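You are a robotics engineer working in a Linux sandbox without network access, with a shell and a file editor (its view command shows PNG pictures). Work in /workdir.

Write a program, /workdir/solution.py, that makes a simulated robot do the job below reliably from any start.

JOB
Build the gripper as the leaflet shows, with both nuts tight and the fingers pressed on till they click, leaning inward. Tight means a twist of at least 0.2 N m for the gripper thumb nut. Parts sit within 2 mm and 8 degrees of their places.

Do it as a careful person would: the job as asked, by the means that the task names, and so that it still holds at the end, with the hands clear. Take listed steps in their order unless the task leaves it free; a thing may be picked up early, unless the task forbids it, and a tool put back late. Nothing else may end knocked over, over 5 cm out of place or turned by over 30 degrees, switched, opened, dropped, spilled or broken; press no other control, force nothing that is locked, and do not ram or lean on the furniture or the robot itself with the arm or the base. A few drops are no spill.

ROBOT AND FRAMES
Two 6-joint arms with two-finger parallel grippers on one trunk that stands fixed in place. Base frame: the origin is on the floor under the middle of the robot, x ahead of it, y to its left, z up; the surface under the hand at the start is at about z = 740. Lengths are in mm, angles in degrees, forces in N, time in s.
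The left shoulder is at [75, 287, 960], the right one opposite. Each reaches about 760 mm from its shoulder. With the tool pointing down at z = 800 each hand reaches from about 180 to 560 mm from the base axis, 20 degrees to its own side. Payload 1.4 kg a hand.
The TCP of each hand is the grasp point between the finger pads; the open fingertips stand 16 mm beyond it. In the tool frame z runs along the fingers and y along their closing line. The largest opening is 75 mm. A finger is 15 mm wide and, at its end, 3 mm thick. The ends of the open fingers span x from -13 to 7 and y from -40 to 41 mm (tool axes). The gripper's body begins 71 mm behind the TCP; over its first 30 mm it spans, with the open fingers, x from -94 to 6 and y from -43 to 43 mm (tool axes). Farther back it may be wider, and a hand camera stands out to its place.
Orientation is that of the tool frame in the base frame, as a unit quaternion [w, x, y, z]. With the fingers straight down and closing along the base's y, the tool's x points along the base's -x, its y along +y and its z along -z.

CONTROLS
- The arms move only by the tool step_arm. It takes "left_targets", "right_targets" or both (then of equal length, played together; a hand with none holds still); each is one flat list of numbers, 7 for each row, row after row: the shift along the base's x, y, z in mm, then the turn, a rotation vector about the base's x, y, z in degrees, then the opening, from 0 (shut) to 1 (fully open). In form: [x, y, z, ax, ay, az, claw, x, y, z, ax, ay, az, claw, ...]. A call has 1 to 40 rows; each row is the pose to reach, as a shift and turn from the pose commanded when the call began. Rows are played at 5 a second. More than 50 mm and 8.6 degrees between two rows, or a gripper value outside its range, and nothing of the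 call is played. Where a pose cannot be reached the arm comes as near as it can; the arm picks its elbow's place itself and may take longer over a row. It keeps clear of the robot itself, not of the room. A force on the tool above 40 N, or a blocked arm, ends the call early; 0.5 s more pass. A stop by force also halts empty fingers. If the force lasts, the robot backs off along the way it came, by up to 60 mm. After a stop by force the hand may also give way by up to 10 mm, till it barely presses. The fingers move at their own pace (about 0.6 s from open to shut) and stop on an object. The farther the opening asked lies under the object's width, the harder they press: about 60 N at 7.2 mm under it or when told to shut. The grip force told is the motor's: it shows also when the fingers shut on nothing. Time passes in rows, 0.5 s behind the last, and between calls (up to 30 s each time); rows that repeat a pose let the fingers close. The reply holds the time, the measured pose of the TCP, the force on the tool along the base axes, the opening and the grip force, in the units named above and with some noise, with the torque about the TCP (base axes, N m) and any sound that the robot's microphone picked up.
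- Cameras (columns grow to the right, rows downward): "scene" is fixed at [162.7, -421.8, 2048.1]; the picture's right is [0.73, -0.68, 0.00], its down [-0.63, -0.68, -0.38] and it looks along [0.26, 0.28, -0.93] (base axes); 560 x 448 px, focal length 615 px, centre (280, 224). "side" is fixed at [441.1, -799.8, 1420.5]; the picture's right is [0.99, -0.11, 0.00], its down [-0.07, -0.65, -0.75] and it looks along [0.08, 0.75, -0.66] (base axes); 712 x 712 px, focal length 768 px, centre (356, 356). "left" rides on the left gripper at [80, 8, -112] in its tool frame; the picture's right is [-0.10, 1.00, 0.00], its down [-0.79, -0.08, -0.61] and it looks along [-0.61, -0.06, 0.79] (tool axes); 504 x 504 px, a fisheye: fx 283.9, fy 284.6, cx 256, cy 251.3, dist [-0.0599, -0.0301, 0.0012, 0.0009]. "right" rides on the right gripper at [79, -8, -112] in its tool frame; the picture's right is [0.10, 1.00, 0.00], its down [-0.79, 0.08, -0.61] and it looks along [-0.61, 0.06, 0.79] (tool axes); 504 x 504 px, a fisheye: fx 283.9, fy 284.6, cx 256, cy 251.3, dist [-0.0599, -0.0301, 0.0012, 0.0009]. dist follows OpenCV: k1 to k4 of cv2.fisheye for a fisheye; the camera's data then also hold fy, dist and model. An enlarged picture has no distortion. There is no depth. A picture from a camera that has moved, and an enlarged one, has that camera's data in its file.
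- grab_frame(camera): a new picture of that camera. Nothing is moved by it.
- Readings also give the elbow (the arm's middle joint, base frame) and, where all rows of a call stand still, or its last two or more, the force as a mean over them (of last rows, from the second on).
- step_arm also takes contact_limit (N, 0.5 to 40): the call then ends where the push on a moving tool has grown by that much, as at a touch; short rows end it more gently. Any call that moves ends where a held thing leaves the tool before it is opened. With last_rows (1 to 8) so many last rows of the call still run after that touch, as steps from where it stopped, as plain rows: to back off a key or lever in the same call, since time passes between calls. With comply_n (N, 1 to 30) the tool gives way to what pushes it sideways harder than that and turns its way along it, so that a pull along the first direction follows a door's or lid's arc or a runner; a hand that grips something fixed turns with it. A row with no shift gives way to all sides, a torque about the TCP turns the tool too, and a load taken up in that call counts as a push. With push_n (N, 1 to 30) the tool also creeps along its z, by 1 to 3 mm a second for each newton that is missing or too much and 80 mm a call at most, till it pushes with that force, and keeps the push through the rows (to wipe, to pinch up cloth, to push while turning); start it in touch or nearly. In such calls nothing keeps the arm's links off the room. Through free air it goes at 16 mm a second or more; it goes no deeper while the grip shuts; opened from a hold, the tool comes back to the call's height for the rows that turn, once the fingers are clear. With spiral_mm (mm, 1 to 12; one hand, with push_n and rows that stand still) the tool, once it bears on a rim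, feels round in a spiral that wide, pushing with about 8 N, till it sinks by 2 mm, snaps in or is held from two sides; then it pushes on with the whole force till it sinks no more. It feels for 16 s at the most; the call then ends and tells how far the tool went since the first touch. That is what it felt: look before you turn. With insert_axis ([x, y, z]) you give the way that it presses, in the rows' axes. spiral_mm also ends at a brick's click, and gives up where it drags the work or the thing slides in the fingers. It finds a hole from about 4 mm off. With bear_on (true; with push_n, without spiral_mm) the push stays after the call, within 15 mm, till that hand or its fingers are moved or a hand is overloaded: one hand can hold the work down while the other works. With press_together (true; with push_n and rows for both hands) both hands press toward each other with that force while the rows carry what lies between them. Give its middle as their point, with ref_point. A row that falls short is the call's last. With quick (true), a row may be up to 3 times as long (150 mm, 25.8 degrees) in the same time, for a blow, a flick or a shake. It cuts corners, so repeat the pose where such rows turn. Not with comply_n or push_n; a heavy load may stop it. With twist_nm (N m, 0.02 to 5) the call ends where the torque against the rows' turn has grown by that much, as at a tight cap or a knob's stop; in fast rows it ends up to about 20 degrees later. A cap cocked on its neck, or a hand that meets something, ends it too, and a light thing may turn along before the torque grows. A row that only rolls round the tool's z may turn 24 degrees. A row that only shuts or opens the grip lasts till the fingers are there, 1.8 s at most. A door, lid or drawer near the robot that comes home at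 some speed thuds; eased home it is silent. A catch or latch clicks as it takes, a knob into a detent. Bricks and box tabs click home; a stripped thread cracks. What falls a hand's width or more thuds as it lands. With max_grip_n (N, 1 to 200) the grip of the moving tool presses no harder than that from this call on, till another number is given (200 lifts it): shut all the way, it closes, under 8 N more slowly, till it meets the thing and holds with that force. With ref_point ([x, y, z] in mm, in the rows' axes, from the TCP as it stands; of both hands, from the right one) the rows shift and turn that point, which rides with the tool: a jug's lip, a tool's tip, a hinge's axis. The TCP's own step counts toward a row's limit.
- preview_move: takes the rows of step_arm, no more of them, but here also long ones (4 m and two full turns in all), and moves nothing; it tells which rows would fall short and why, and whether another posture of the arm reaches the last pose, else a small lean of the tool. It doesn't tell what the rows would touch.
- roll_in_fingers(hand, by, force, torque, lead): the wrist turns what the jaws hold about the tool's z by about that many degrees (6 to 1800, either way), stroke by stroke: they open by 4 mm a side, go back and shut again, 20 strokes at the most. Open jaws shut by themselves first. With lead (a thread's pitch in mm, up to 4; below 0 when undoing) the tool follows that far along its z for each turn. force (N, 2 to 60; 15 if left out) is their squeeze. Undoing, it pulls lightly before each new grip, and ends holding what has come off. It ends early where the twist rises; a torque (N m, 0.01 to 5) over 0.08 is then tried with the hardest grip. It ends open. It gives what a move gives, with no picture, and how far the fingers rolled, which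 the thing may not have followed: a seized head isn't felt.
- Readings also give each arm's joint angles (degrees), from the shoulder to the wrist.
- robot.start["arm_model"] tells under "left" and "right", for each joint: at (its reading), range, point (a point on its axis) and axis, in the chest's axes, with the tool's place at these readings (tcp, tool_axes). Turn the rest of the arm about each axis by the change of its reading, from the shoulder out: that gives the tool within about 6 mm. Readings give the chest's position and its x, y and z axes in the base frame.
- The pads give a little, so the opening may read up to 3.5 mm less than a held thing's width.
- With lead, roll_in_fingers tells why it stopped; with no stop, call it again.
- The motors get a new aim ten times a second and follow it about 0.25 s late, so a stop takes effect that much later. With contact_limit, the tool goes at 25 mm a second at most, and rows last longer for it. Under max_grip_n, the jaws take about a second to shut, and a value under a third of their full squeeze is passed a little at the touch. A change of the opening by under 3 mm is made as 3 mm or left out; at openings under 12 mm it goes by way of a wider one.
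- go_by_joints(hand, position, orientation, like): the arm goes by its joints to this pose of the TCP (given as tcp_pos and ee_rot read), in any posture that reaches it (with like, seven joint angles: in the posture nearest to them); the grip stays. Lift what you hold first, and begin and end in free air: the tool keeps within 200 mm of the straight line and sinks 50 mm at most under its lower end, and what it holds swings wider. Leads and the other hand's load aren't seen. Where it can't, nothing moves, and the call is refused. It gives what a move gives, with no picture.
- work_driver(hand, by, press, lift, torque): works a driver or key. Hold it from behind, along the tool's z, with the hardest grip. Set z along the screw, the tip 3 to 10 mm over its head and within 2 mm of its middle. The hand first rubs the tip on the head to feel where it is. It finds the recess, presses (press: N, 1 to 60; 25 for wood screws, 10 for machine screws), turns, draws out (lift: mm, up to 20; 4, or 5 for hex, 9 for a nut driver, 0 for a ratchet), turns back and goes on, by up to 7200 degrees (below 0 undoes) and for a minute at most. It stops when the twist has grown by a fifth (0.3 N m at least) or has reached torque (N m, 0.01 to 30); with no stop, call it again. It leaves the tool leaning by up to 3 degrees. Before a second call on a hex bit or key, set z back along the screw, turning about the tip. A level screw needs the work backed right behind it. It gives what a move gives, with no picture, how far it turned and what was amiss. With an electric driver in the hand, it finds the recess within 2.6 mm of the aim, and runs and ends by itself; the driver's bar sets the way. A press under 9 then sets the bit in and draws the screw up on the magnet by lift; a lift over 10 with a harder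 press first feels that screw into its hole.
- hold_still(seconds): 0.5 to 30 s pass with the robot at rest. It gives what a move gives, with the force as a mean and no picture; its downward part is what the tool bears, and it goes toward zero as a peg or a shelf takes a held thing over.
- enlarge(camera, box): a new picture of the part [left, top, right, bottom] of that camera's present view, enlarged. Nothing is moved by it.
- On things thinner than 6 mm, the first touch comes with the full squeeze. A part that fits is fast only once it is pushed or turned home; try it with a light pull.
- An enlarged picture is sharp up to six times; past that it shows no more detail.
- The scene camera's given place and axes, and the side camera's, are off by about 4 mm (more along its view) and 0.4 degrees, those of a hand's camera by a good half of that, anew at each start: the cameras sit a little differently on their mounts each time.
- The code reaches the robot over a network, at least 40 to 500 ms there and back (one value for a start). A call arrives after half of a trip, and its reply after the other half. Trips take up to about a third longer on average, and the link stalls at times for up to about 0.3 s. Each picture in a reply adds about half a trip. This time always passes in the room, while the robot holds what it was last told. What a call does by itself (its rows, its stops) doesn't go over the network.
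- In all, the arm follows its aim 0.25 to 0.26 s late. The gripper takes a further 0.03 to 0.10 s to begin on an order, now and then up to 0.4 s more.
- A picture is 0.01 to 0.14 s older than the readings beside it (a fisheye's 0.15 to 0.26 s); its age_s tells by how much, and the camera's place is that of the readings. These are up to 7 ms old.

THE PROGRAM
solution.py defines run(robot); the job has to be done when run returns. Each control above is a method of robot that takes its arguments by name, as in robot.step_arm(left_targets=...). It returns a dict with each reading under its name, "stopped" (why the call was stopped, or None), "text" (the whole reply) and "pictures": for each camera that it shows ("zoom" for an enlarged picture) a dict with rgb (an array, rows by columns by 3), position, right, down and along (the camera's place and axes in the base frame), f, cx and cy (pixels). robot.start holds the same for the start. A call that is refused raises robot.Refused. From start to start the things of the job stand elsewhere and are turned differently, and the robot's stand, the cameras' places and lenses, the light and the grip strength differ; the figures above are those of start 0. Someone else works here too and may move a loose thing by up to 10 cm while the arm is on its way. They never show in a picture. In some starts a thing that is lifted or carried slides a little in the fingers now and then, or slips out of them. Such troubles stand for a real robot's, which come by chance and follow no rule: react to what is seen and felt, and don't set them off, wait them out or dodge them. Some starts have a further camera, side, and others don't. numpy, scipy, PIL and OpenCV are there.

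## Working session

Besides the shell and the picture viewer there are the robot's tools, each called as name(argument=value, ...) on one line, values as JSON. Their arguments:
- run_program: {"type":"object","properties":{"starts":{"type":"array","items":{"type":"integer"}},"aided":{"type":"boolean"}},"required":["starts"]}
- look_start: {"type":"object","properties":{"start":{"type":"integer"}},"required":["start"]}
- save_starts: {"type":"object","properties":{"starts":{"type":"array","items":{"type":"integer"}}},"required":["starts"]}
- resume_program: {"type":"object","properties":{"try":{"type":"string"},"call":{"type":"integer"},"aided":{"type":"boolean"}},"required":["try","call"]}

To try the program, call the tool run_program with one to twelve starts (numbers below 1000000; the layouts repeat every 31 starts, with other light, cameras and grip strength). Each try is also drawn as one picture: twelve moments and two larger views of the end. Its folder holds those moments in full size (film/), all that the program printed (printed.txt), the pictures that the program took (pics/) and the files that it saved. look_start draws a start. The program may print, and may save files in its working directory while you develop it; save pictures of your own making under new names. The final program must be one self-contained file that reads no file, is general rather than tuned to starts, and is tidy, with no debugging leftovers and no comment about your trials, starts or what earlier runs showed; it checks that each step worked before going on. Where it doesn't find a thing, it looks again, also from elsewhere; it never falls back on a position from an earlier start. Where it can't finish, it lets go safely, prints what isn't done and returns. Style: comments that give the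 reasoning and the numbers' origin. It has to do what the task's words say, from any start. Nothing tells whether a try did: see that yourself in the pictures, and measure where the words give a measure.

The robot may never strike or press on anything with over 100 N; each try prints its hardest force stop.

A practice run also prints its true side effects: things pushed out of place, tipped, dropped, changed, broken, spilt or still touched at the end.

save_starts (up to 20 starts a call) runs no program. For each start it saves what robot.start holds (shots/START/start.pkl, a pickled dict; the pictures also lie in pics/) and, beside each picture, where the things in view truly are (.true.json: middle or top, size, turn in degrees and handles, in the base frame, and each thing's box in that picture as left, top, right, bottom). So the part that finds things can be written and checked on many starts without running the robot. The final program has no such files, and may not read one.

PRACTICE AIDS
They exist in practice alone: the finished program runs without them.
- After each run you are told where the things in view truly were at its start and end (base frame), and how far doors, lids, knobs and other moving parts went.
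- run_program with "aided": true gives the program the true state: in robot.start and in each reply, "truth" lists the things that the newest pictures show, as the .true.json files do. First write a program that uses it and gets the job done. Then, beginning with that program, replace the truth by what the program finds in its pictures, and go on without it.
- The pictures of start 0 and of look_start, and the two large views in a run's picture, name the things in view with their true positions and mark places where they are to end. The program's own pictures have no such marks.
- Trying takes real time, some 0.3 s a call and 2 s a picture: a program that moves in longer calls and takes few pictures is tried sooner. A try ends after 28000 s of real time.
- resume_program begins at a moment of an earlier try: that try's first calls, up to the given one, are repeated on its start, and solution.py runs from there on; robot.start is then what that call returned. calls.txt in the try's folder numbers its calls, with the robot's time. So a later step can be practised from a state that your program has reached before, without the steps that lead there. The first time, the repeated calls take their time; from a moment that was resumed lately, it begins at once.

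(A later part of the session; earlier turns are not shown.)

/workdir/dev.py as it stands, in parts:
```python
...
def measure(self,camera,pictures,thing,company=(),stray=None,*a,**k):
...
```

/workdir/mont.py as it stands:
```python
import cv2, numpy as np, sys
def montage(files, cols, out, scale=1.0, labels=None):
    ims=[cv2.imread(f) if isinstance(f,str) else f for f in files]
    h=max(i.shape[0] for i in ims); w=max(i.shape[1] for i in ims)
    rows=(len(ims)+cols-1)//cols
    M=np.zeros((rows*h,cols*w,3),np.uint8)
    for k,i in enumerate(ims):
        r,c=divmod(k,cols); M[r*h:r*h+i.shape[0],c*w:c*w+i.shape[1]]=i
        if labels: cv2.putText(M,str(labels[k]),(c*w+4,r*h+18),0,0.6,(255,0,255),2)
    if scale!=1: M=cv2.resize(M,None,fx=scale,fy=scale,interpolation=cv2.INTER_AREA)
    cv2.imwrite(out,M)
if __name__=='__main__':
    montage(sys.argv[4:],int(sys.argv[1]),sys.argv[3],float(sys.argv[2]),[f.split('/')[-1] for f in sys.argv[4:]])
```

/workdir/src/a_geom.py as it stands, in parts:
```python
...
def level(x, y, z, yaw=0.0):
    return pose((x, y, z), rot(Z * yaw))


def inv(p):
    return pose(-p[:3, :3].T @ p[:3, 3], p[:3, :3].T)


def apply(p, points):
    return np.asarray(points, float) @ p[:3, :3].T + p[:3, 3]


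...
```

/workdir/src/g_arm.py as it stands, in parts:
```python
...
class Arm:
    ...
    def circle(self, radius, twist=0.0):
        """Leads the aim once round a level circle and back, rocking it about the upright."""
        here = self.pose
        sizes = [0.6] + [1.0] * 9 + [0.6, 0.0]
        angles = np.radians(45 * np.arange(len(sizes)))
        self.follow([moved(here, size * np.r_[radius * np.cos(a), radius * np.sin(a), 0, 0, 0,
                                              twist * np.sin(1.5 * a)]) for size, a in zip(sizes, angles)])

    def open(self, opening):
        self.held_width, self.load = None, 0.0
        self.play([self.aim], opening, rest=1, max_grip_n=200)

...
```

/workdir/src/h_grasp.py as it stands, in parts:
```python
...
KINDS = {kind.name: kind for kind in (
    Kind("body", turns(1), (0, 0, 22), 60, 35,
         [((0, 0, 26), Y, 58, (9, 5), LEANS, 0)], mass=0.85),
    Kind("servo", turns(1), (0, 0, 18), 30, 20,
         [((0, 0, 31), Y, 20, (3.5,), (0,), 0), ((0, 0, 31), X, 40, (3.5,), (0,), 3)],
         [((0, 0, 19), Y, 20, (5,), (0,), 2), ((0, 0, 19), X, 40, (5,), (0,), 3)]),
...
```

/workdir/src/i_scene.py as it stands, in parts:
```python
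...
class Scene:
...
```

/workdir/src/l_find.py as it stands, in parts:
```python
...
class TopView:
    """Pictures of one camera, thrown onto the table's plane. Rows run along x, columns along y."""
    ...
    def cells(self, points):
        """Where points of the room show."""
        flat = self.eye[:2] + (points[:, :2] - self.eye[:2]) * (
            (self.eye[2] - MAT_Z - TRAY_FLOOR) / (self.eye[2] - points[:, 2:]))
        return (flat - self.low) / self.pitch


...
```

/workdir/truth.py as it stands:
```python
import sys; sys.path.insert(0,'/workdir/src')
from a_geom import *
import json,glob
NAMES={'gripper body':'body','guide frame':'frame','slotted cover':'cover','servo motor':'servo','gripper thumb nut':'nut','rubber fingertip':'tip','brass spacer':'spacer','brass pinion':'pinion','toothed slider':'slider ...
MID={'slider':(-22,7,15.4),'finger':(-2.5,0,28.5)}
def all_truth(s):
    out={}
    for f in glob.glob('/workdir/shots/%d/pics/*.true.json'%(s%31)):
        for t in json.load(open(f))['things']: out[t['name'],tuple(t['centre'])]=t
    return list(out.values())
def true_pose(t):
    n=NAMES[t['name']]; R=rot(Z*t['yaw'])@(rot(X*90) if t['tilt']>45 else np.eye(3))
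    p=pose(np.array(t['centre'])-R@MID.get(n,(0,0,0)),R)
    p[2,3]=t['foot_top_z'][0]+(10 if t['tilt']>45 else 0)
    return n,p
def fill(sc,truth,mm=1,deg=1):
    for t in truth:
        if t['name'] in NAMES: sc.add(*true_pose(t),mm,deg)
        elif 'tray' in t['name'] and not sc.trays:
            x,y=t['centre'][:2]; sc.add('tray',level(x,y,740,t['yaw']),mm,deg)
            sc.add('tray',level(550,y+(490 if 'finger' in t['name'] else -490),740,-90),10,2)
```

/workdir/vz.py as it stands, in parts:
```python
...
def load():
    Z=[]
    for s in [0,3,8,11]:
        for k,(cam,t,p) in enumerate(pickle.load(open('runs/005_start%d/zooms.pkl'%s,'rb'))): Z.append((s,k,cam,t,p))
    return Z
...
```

View /workdir/pics/m.png

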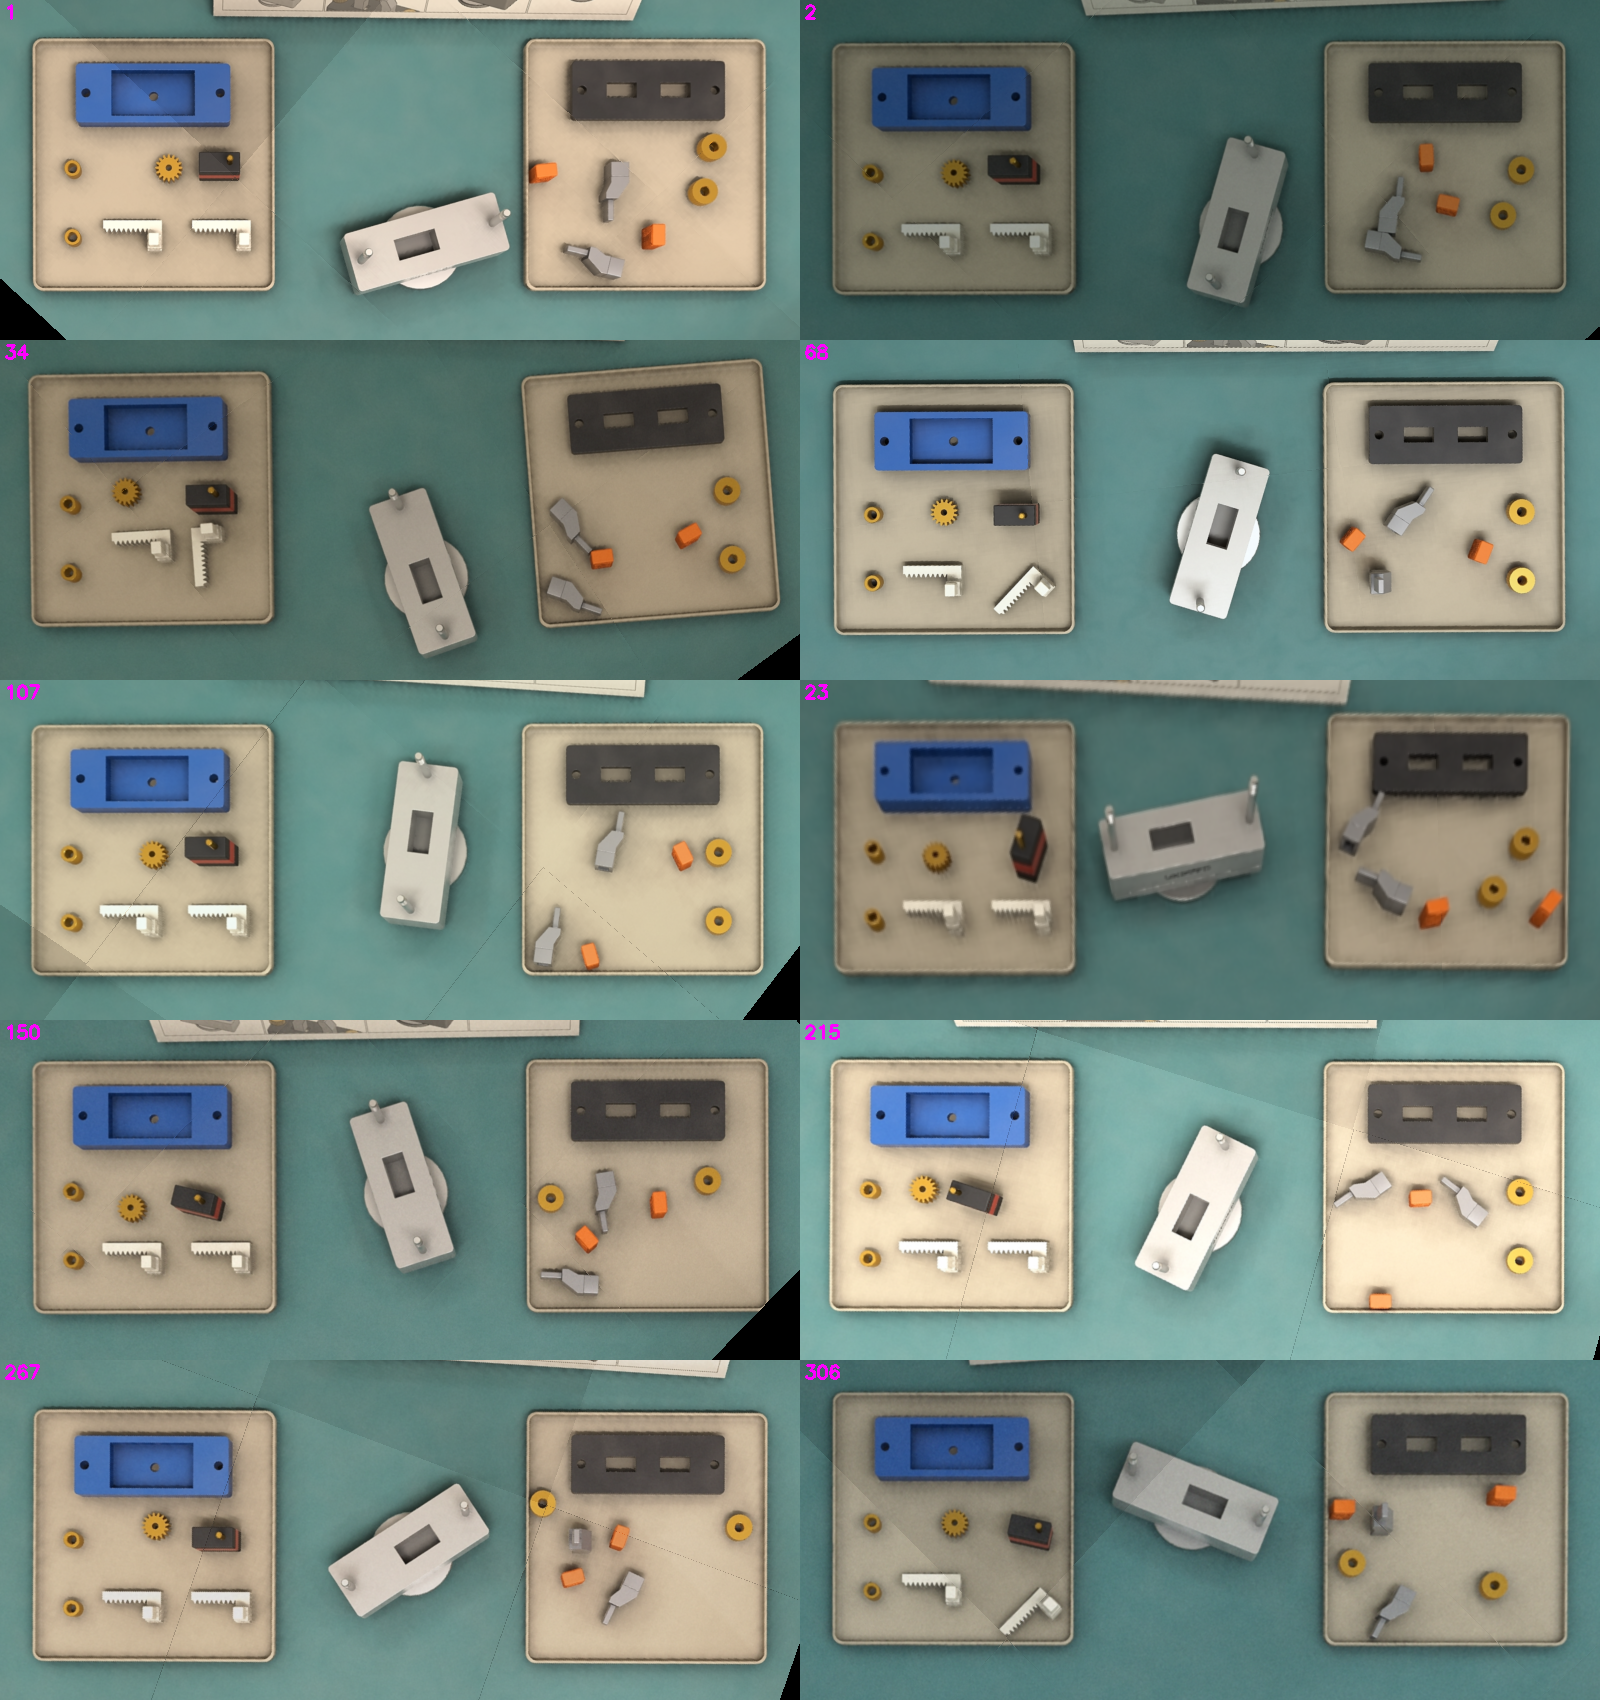

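```bash
cd /workdir; cat > t11.py <<'E'
from dev import *
import dev
from mont import montage
dev.overlay=lambda *a,**k:None
S=[1,2,34,68,107,23,150,215,267,306]
class R: pass
rows={}
for s in S:
    d=pickle.load(open('runs/024_start%d/data.pkl'%s,'rb'))
    r=R(); r.start=d['start']; sc=Scene(r); o=sc.onlookers[0]
    TR.fill(sc,TR.all_truth(d['layout']),0.5,0.5)
    qs=[]
    for t,z in sorted(zip(sc.things,d['zooms']),key=lambda p:-p[0].shape.radius):
        f=sc.measure(o.camera,[z],t); qs.append('%s %.2f'%(t.name[:3],f.quality if f else 0))
    print(s,' '.join(qs))
    y0=(d['trays'][0][1,3]+d['trays'][1][1,3])/2
    v=TopView(o.camera.pose,[d['wide']]+d['tiles'],(380,y0-400),np.array((720,y0+400)),1.0)
    L=np.log(v.rgb+8); F=np.stack([L[...,0]-L[...,1],L[...,2]-L[...,1],L.mean(-1)],-1)
    def mask(t):
        m=np.zeros(v.seen.shape,np.uint8)
        for so in t.shape.solids: cv2.fillConvexPoly(m,cv2.convexHull(np.round(v.cells(apply(t.pose,so.corners))[:,::-1]).astype(np.int32)),1)
        return cv2.erode(m,np.ones((3,3),np.uint8))>0
    allm=np.any([mask(t) for t in sc.things],0)
    tm=np.any([mask(t) for t in sc.trays],0)&~allm&~v.is_mat
    ref=np.median(F[tm],0)
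    rows.setdefault('ref',[]).append(ref[None]); rows.setdefault('tray',[]).append(F[tm]-ref); rows.setdefault('mat',[]).append(F[v.is_mat]-ref)
    for t in sc.things: rows.setdefault(t.name,[]).append(F[mask(t)]-ref)
pickle.dump(rows,open('cols.pkl','wb'))
for k,v in rows.items():
    a=np.vstack(v); m=np.array([np.median(x,0) for x in v])
    print('%-7s'%k,'p10',np.percentile(a,10,0),'p50',np.percentile(a,50,0),'p90',np.percentile(a,90,0),'| med range',m.min(0),m.max(0))
col={'tray':(128,200,255),'mat':(0,160,0),'body':(255,255,255),'servo':(0,0,255),'spacer':(0,255,255),'pinion':(0,200,200),'nut':(0,150,150),'slider':(255,255,0),'cover':(120,120,120),'finger':(255,0,255),'tip':(0,128,255),'frame':(255,0,0)}
im=np.zeros((700,1500,3),np.uint8)
for k,c in col.items():
    a=np.vstack(rows[k]); a=a[np.random.permutation(len(a))[:2500]]
    for p in a:
        cv2.circle(im,(int(350+p[0]*350),int(350-p[1]*350)),1,c,-1); cv2.circle(im,(int(1150+p[1]*350),int(150-p[2]*300)),1,c,-1)
cv2.imwrite('pics/m.png',im)
E
python t11.py; rm -f log.txt
```

```text
1 bod 0.77 fra 0.83 cov 0.64 sli 0.72 sli 0.70 ser 0.81 fin 0.58 fin 0.68 tip 0.65 tip 0.71 nut 0.73 nut 0.73 pin 0.77 spa 0.68 spa 0.70
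2 bod 0.71 fra 0.83 cov 0.63 sli 0.64 sli 0.65 ser 0.79 fin 0.75 fin 0.67 tip 0.75 tip 0.73 nut 0.73 nut 0.70 pin 0.77 spa 0.73 spa 0.70
34 bod 0.75 fra 0.84 cov 0.68 sli 0.67 sli 0.61 ser 0.79 fin 0.61 fin 0.73 tip 0.62 tip 0.70 nut 0.71 nut 0.71 pin 0.78 spa 0.72 spa 0.70
68 bod 0.79 fra 0.87 cov 0.82 sli 0.66 sli 0.68 ser 0.69 fin 0.69 fin 0.60 tip 0.76 tip 0.73 nut 0.73 nut 0.76 pin 0.82 spa 0.71 spa 0.68
107 bod 0.72 fra 0.85 cov 0.73 sli 0.65 sli 0.65 ser 0.81 fin 0.59 fin 0.65 tip 0.72 tip 0.60 nut 0.73 nut 0.71 pin 0.79 spa 0.79 spa 0.72
23 bod 0.77 fra 0.85 cov 0.72 sli 0.65 sli 0.65 ser 0.81 fin 0.64 fin 0.58 tip 0.79 tip 0.65 nut 0.74 nut 0.75 pin 0.76 spa 0.83 spa 0.83
150 bod 0.76 fra 0.84 cov 0.62 sli 0.66 sli 0.66 ser 0.77 fin 0.60 fin 0.74 tip 0.71 tip 0.64 nut 0.74 nut 0.70 pin 0.75 spa 0.73 spa 0.71
215 bod 0.78 fra 0.85 cov 0.73 sli 0.63 sli 0.65 ser 0.83 fin 0.72 fin 0.68 tip 0.75 tip 0.64 nut 0.73 nut 0.72 pin 0.79 spa 0.79 spa 0.77
267 bod 0.74 fra 0.83 cov 0.73 sli 0.66 sli 0.67 ser 0.76 fin 0.54 fin 0.66 tip 0.80 tip 0.72 nut 0.72 nut 0.73 pin 0.77 spa 0.75 spa 0.73
306 bod 0.72 fra 0.79 cov 0.65 sli 0.65 sli 0.68 ser 0.80 fin 0.56 fin 0.63 tip 0.67 tip 0.59 nut 0.74 nut 0.74 pin 0.75 spa 0.73 spa 0.74
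ref     p10 [ 0.04 -0.17  4.91] p50 [ 0.09 -0.16  5.13] p90 [ 0.11 -0.13  5.23] | med range [ 0.03 -0.19  4.72] [ 0.11 -0.13  5.37]
tray    p10 [-0.01 -0.01 -0.26] p50 [0. 0. 0.] p90 [0.01 0.01 0.1 ] | med range [ 0.  0. -0.] [0. 0. 0.]
mat     p10 [-0.44  0.11 -0.47] p50 [-0.41  0.12 -0.31] p90 [-0.37  0.13 -0.24] | med range [-0.43  0.11 -0.32] [-0.38  0.13 -0.27]
body    p10 [-0.08  0.09 -0.32] p50 [-0.05  0.1   0.14] p90 [-0.04  0.11  0.2 ] | med range [-0.06  0.09  0.06] [-0.05  0.11  0.28]
servo   p10 [-0.05 -0.04 -1.15] p50 [-0.03  0.09 -0.92] p90 [ 0.41  0.13 -0.7 ] | med range [-0.04  0.03 -1.  ] [ 0.05  0.12 -0.77]
frame   p10 [-0.56  0.53 -0.85] p50 [-0.5   0.62 -0.46] p90 [-0.35  0.67 -0.36] | med range [-0.53  0.59 -0.55] [-0.47  0.64 -0.38]
pinion  p10 [ 0.16 -0.83 -0.95] p50 [ 0.19 -0.74 -0.36] p90 [ 0.25 -0.52 -0.27] | med range [ 0.17 -0.79 -0.41] [ 0.2  -0.66 -0.19]
cover   p10 [-0.05  0.04 -0.91] p50 [-0.04  0.12 -0.82] p90 [-0.01  0.14 -0.69] | med range [-0.04  0.12 -0.88] [-0.03  0.13 -0.73]
spacer  p10 [ 0.14 -0.8  -1.08] p50 [ 0.19 -0.65 -0.54] p90 [ 0.25 -0.33 -0.27] | med range [ 0.17 -0.7  -0.59] [ 0.2  -0.56 -0.44]
slider  p10 [-0.1   0.01 -0.17] p50 [-0.04  0.06  0.25] p90 [-0.01  0.13  0.39] | med range [-0.11  0.05  0.17] [-0.03  0.14  0.34]
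tip     p10 [ 0.35 -0.73 -0.8 ] p50 [ 0.52 -0.55 -0.26] p90 [ 0.64 -0.34 -0.19] | med range [ 0.25 -0.73 -0.51] [ 0.61 -0.31 -0.18]
nut     p10 [ 0.09 -0.79 -0.76] p50 [ 0.18 -0.71 -0.28] p90 [ 0.22 -0.45 -0.13] | med range [ 0.04 -0.77 -0.4 ] [ 0.21 -0.5   0.08]
finger  p10 [-0.06  0.05 -0.5 ] p50 [-0.05  0.12 -0.03] p90 [-0.01  0.13  0.05] | med range [-0.06  0.08 -0.32] [-0.02  0.13  0.07]
```

View /workdir/pics/m.png

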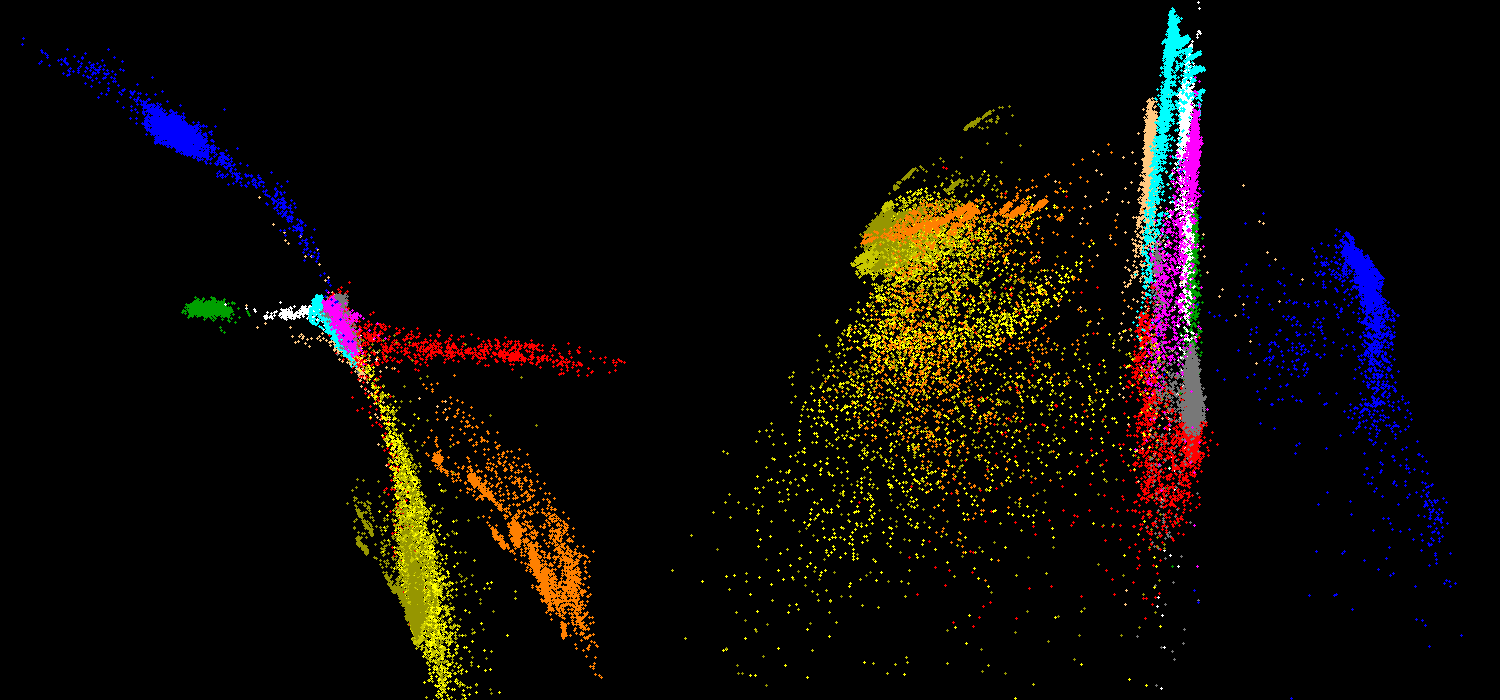

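```bash
cd /workdir; python - <<'E'
import truth as TR
from truth import *
for s in range(31):
    T=TR.all_truth(s); tr=[t for t in T if t['name']=='gripper finger tray']
    c=[t for t in T if t['name']=='slotted cover'][0]
    if tr: p=level(*tr[0]['centre'][:2],740,tr[0]['yaw']); print(s,apply(inv(p),c['centre']).round(1),c['yaw']-tr[0]['yaw'],tr[0]['yaw'])
E
python - <<'E'
import sys; sys.path.insert(0,'/workdir/src')
from h_grasp import *
for k in KINDS.values(): print(k.name,len(k.rests),[tuple(r[2,:3].round(2)) for r in k.rests])
E
```

```text
2 [ 0. 72. 15.] 0.0 -90.0
4 [ 0. 72. 15.] 0.0 -90.0
5 [ 1.3 72.  15. ] 0.0 -89.0
6 [ 0. 72. 15.] 0.0 -90.0
7 [ 0. 72. 15.] 0.0 -90.0
8 [ 0. 72. 15.] 0.0 -90.0
9 [ 0. 72. 15.] 0.0 -90.0
11 [ 0. 72. 15.] 0.0 -90.0
12 [-0.7 72.  15. ] 0.0 -89.0
13 [ 0. 72. 15.] 0.0 -90.0
15 [ 0. 72. 15.] 0.0 -90.0
16 [ 0. 72. 15.] 0.0 -90.0
17 [ 0. 72. 15.] 0.0 -90.0
20 [ 0. 72. 15.] 0.0 -90.0
23 [-0.3 72.  15. ] 0.0 -91.0
28 [ 0. 72. 15.] 0.0 -90.0
body 5 [(np.float64(0.0), np.float64(0.0), np.float64(1.0)), (np.float64(1.0), np.float64(0.0), np.float64(0.0)), (np.float64(0.0), np.float64(0.93), np.float64(-0.37)), (np.float64(-0.0), np.float64(-0.93), np.float64(-0.37)), (np.float64(-1.0), np.float64(0.0), np.float64(0.0))]
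servo 6 [(np.float64(0.0), np.float64(0.0), np.float64(1.0)), (np.float64(1.0), np.float64(0.0), np.float64(0.0)), (np.float64(0.52), np.float64(0.0), np.float64(-0.86)), (np.float64(0.0), np.float64(1.0), np.float64(0.0)), (np.float64(-0.0), np.float64(-1.0), np.float64(0.0)), (np.float64(-1.0), np.float64(0.0), np.float64(0.0))]
spacer 2 [(np.float64(0.0), np.float64(0.0), np.float64(1.0)), (np.float64(-1.0), np.float64(0.0), np.float64(0.0))]
frame 3 [(np.float64(0.0), np.float64(0.0), np.float64(1.0)), (np.float64(-0.0), np.float64(0.0), np.float64(-1.0)), (np.float64(0.0), np.float64(1.0), np.float64(0.0))]
pinion 2 [(np.float64(0.0), np.float64(0.0), np.float64(1.0)), (np.float64(-1.0), np.float64(0.0), np.float64(0.0))]
slider 4 [(np.float64(0.0), np.float64(0.0), np.float64(1.0)), (np.float64(0.41), np.float64(0.91), np.float64(-0.0)), (np.float64(-0.0), np.float64(-0.79), np.float64(-0.61)), (np.float64(-0.0), np.float64(-1.0), np.float64(0.0))]
cover 2 [(np.float64(0.0), np.float64(0.0), np.float64(1.0)), (np.float64(-0.0), np.float64(0.0), np.float64(-1.0))]
nut 3 [(np.float64(0.0), np.float64(0.0), np.float64(1.0)), (np.float64(-0.0), np.float64(0.0), np.float64(-1.0)), (np.float64(-1.0), np.float64(0.0), np.float64(0.0))]
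finger 5 [(np.float64(0.0), np.float64(0.0), np.float64(1.0)), (np.float64(0.99), np.float64(0.0), np.float64(0.16)), (np.float64(0.0), np.float64(1.0), np.float64(0.0)), (np.float64(-0.0), np.float64(-1.0), np.float64(0.0)), (np.float64(-0.94), np.float64(0.0), np.float64(-0.35))]
tip 4 [(np.float64(0.0), np.float64(0.0), np.float64(1.0)), (np.float64(-0.0), np.float64(0.0), np.float64(-1.0)), (np.float64(1.0), np.float64(0.0), np.float64(0.0)), (np.float64(0.0), np.float64(1.0), np.float64(0.0))]
```

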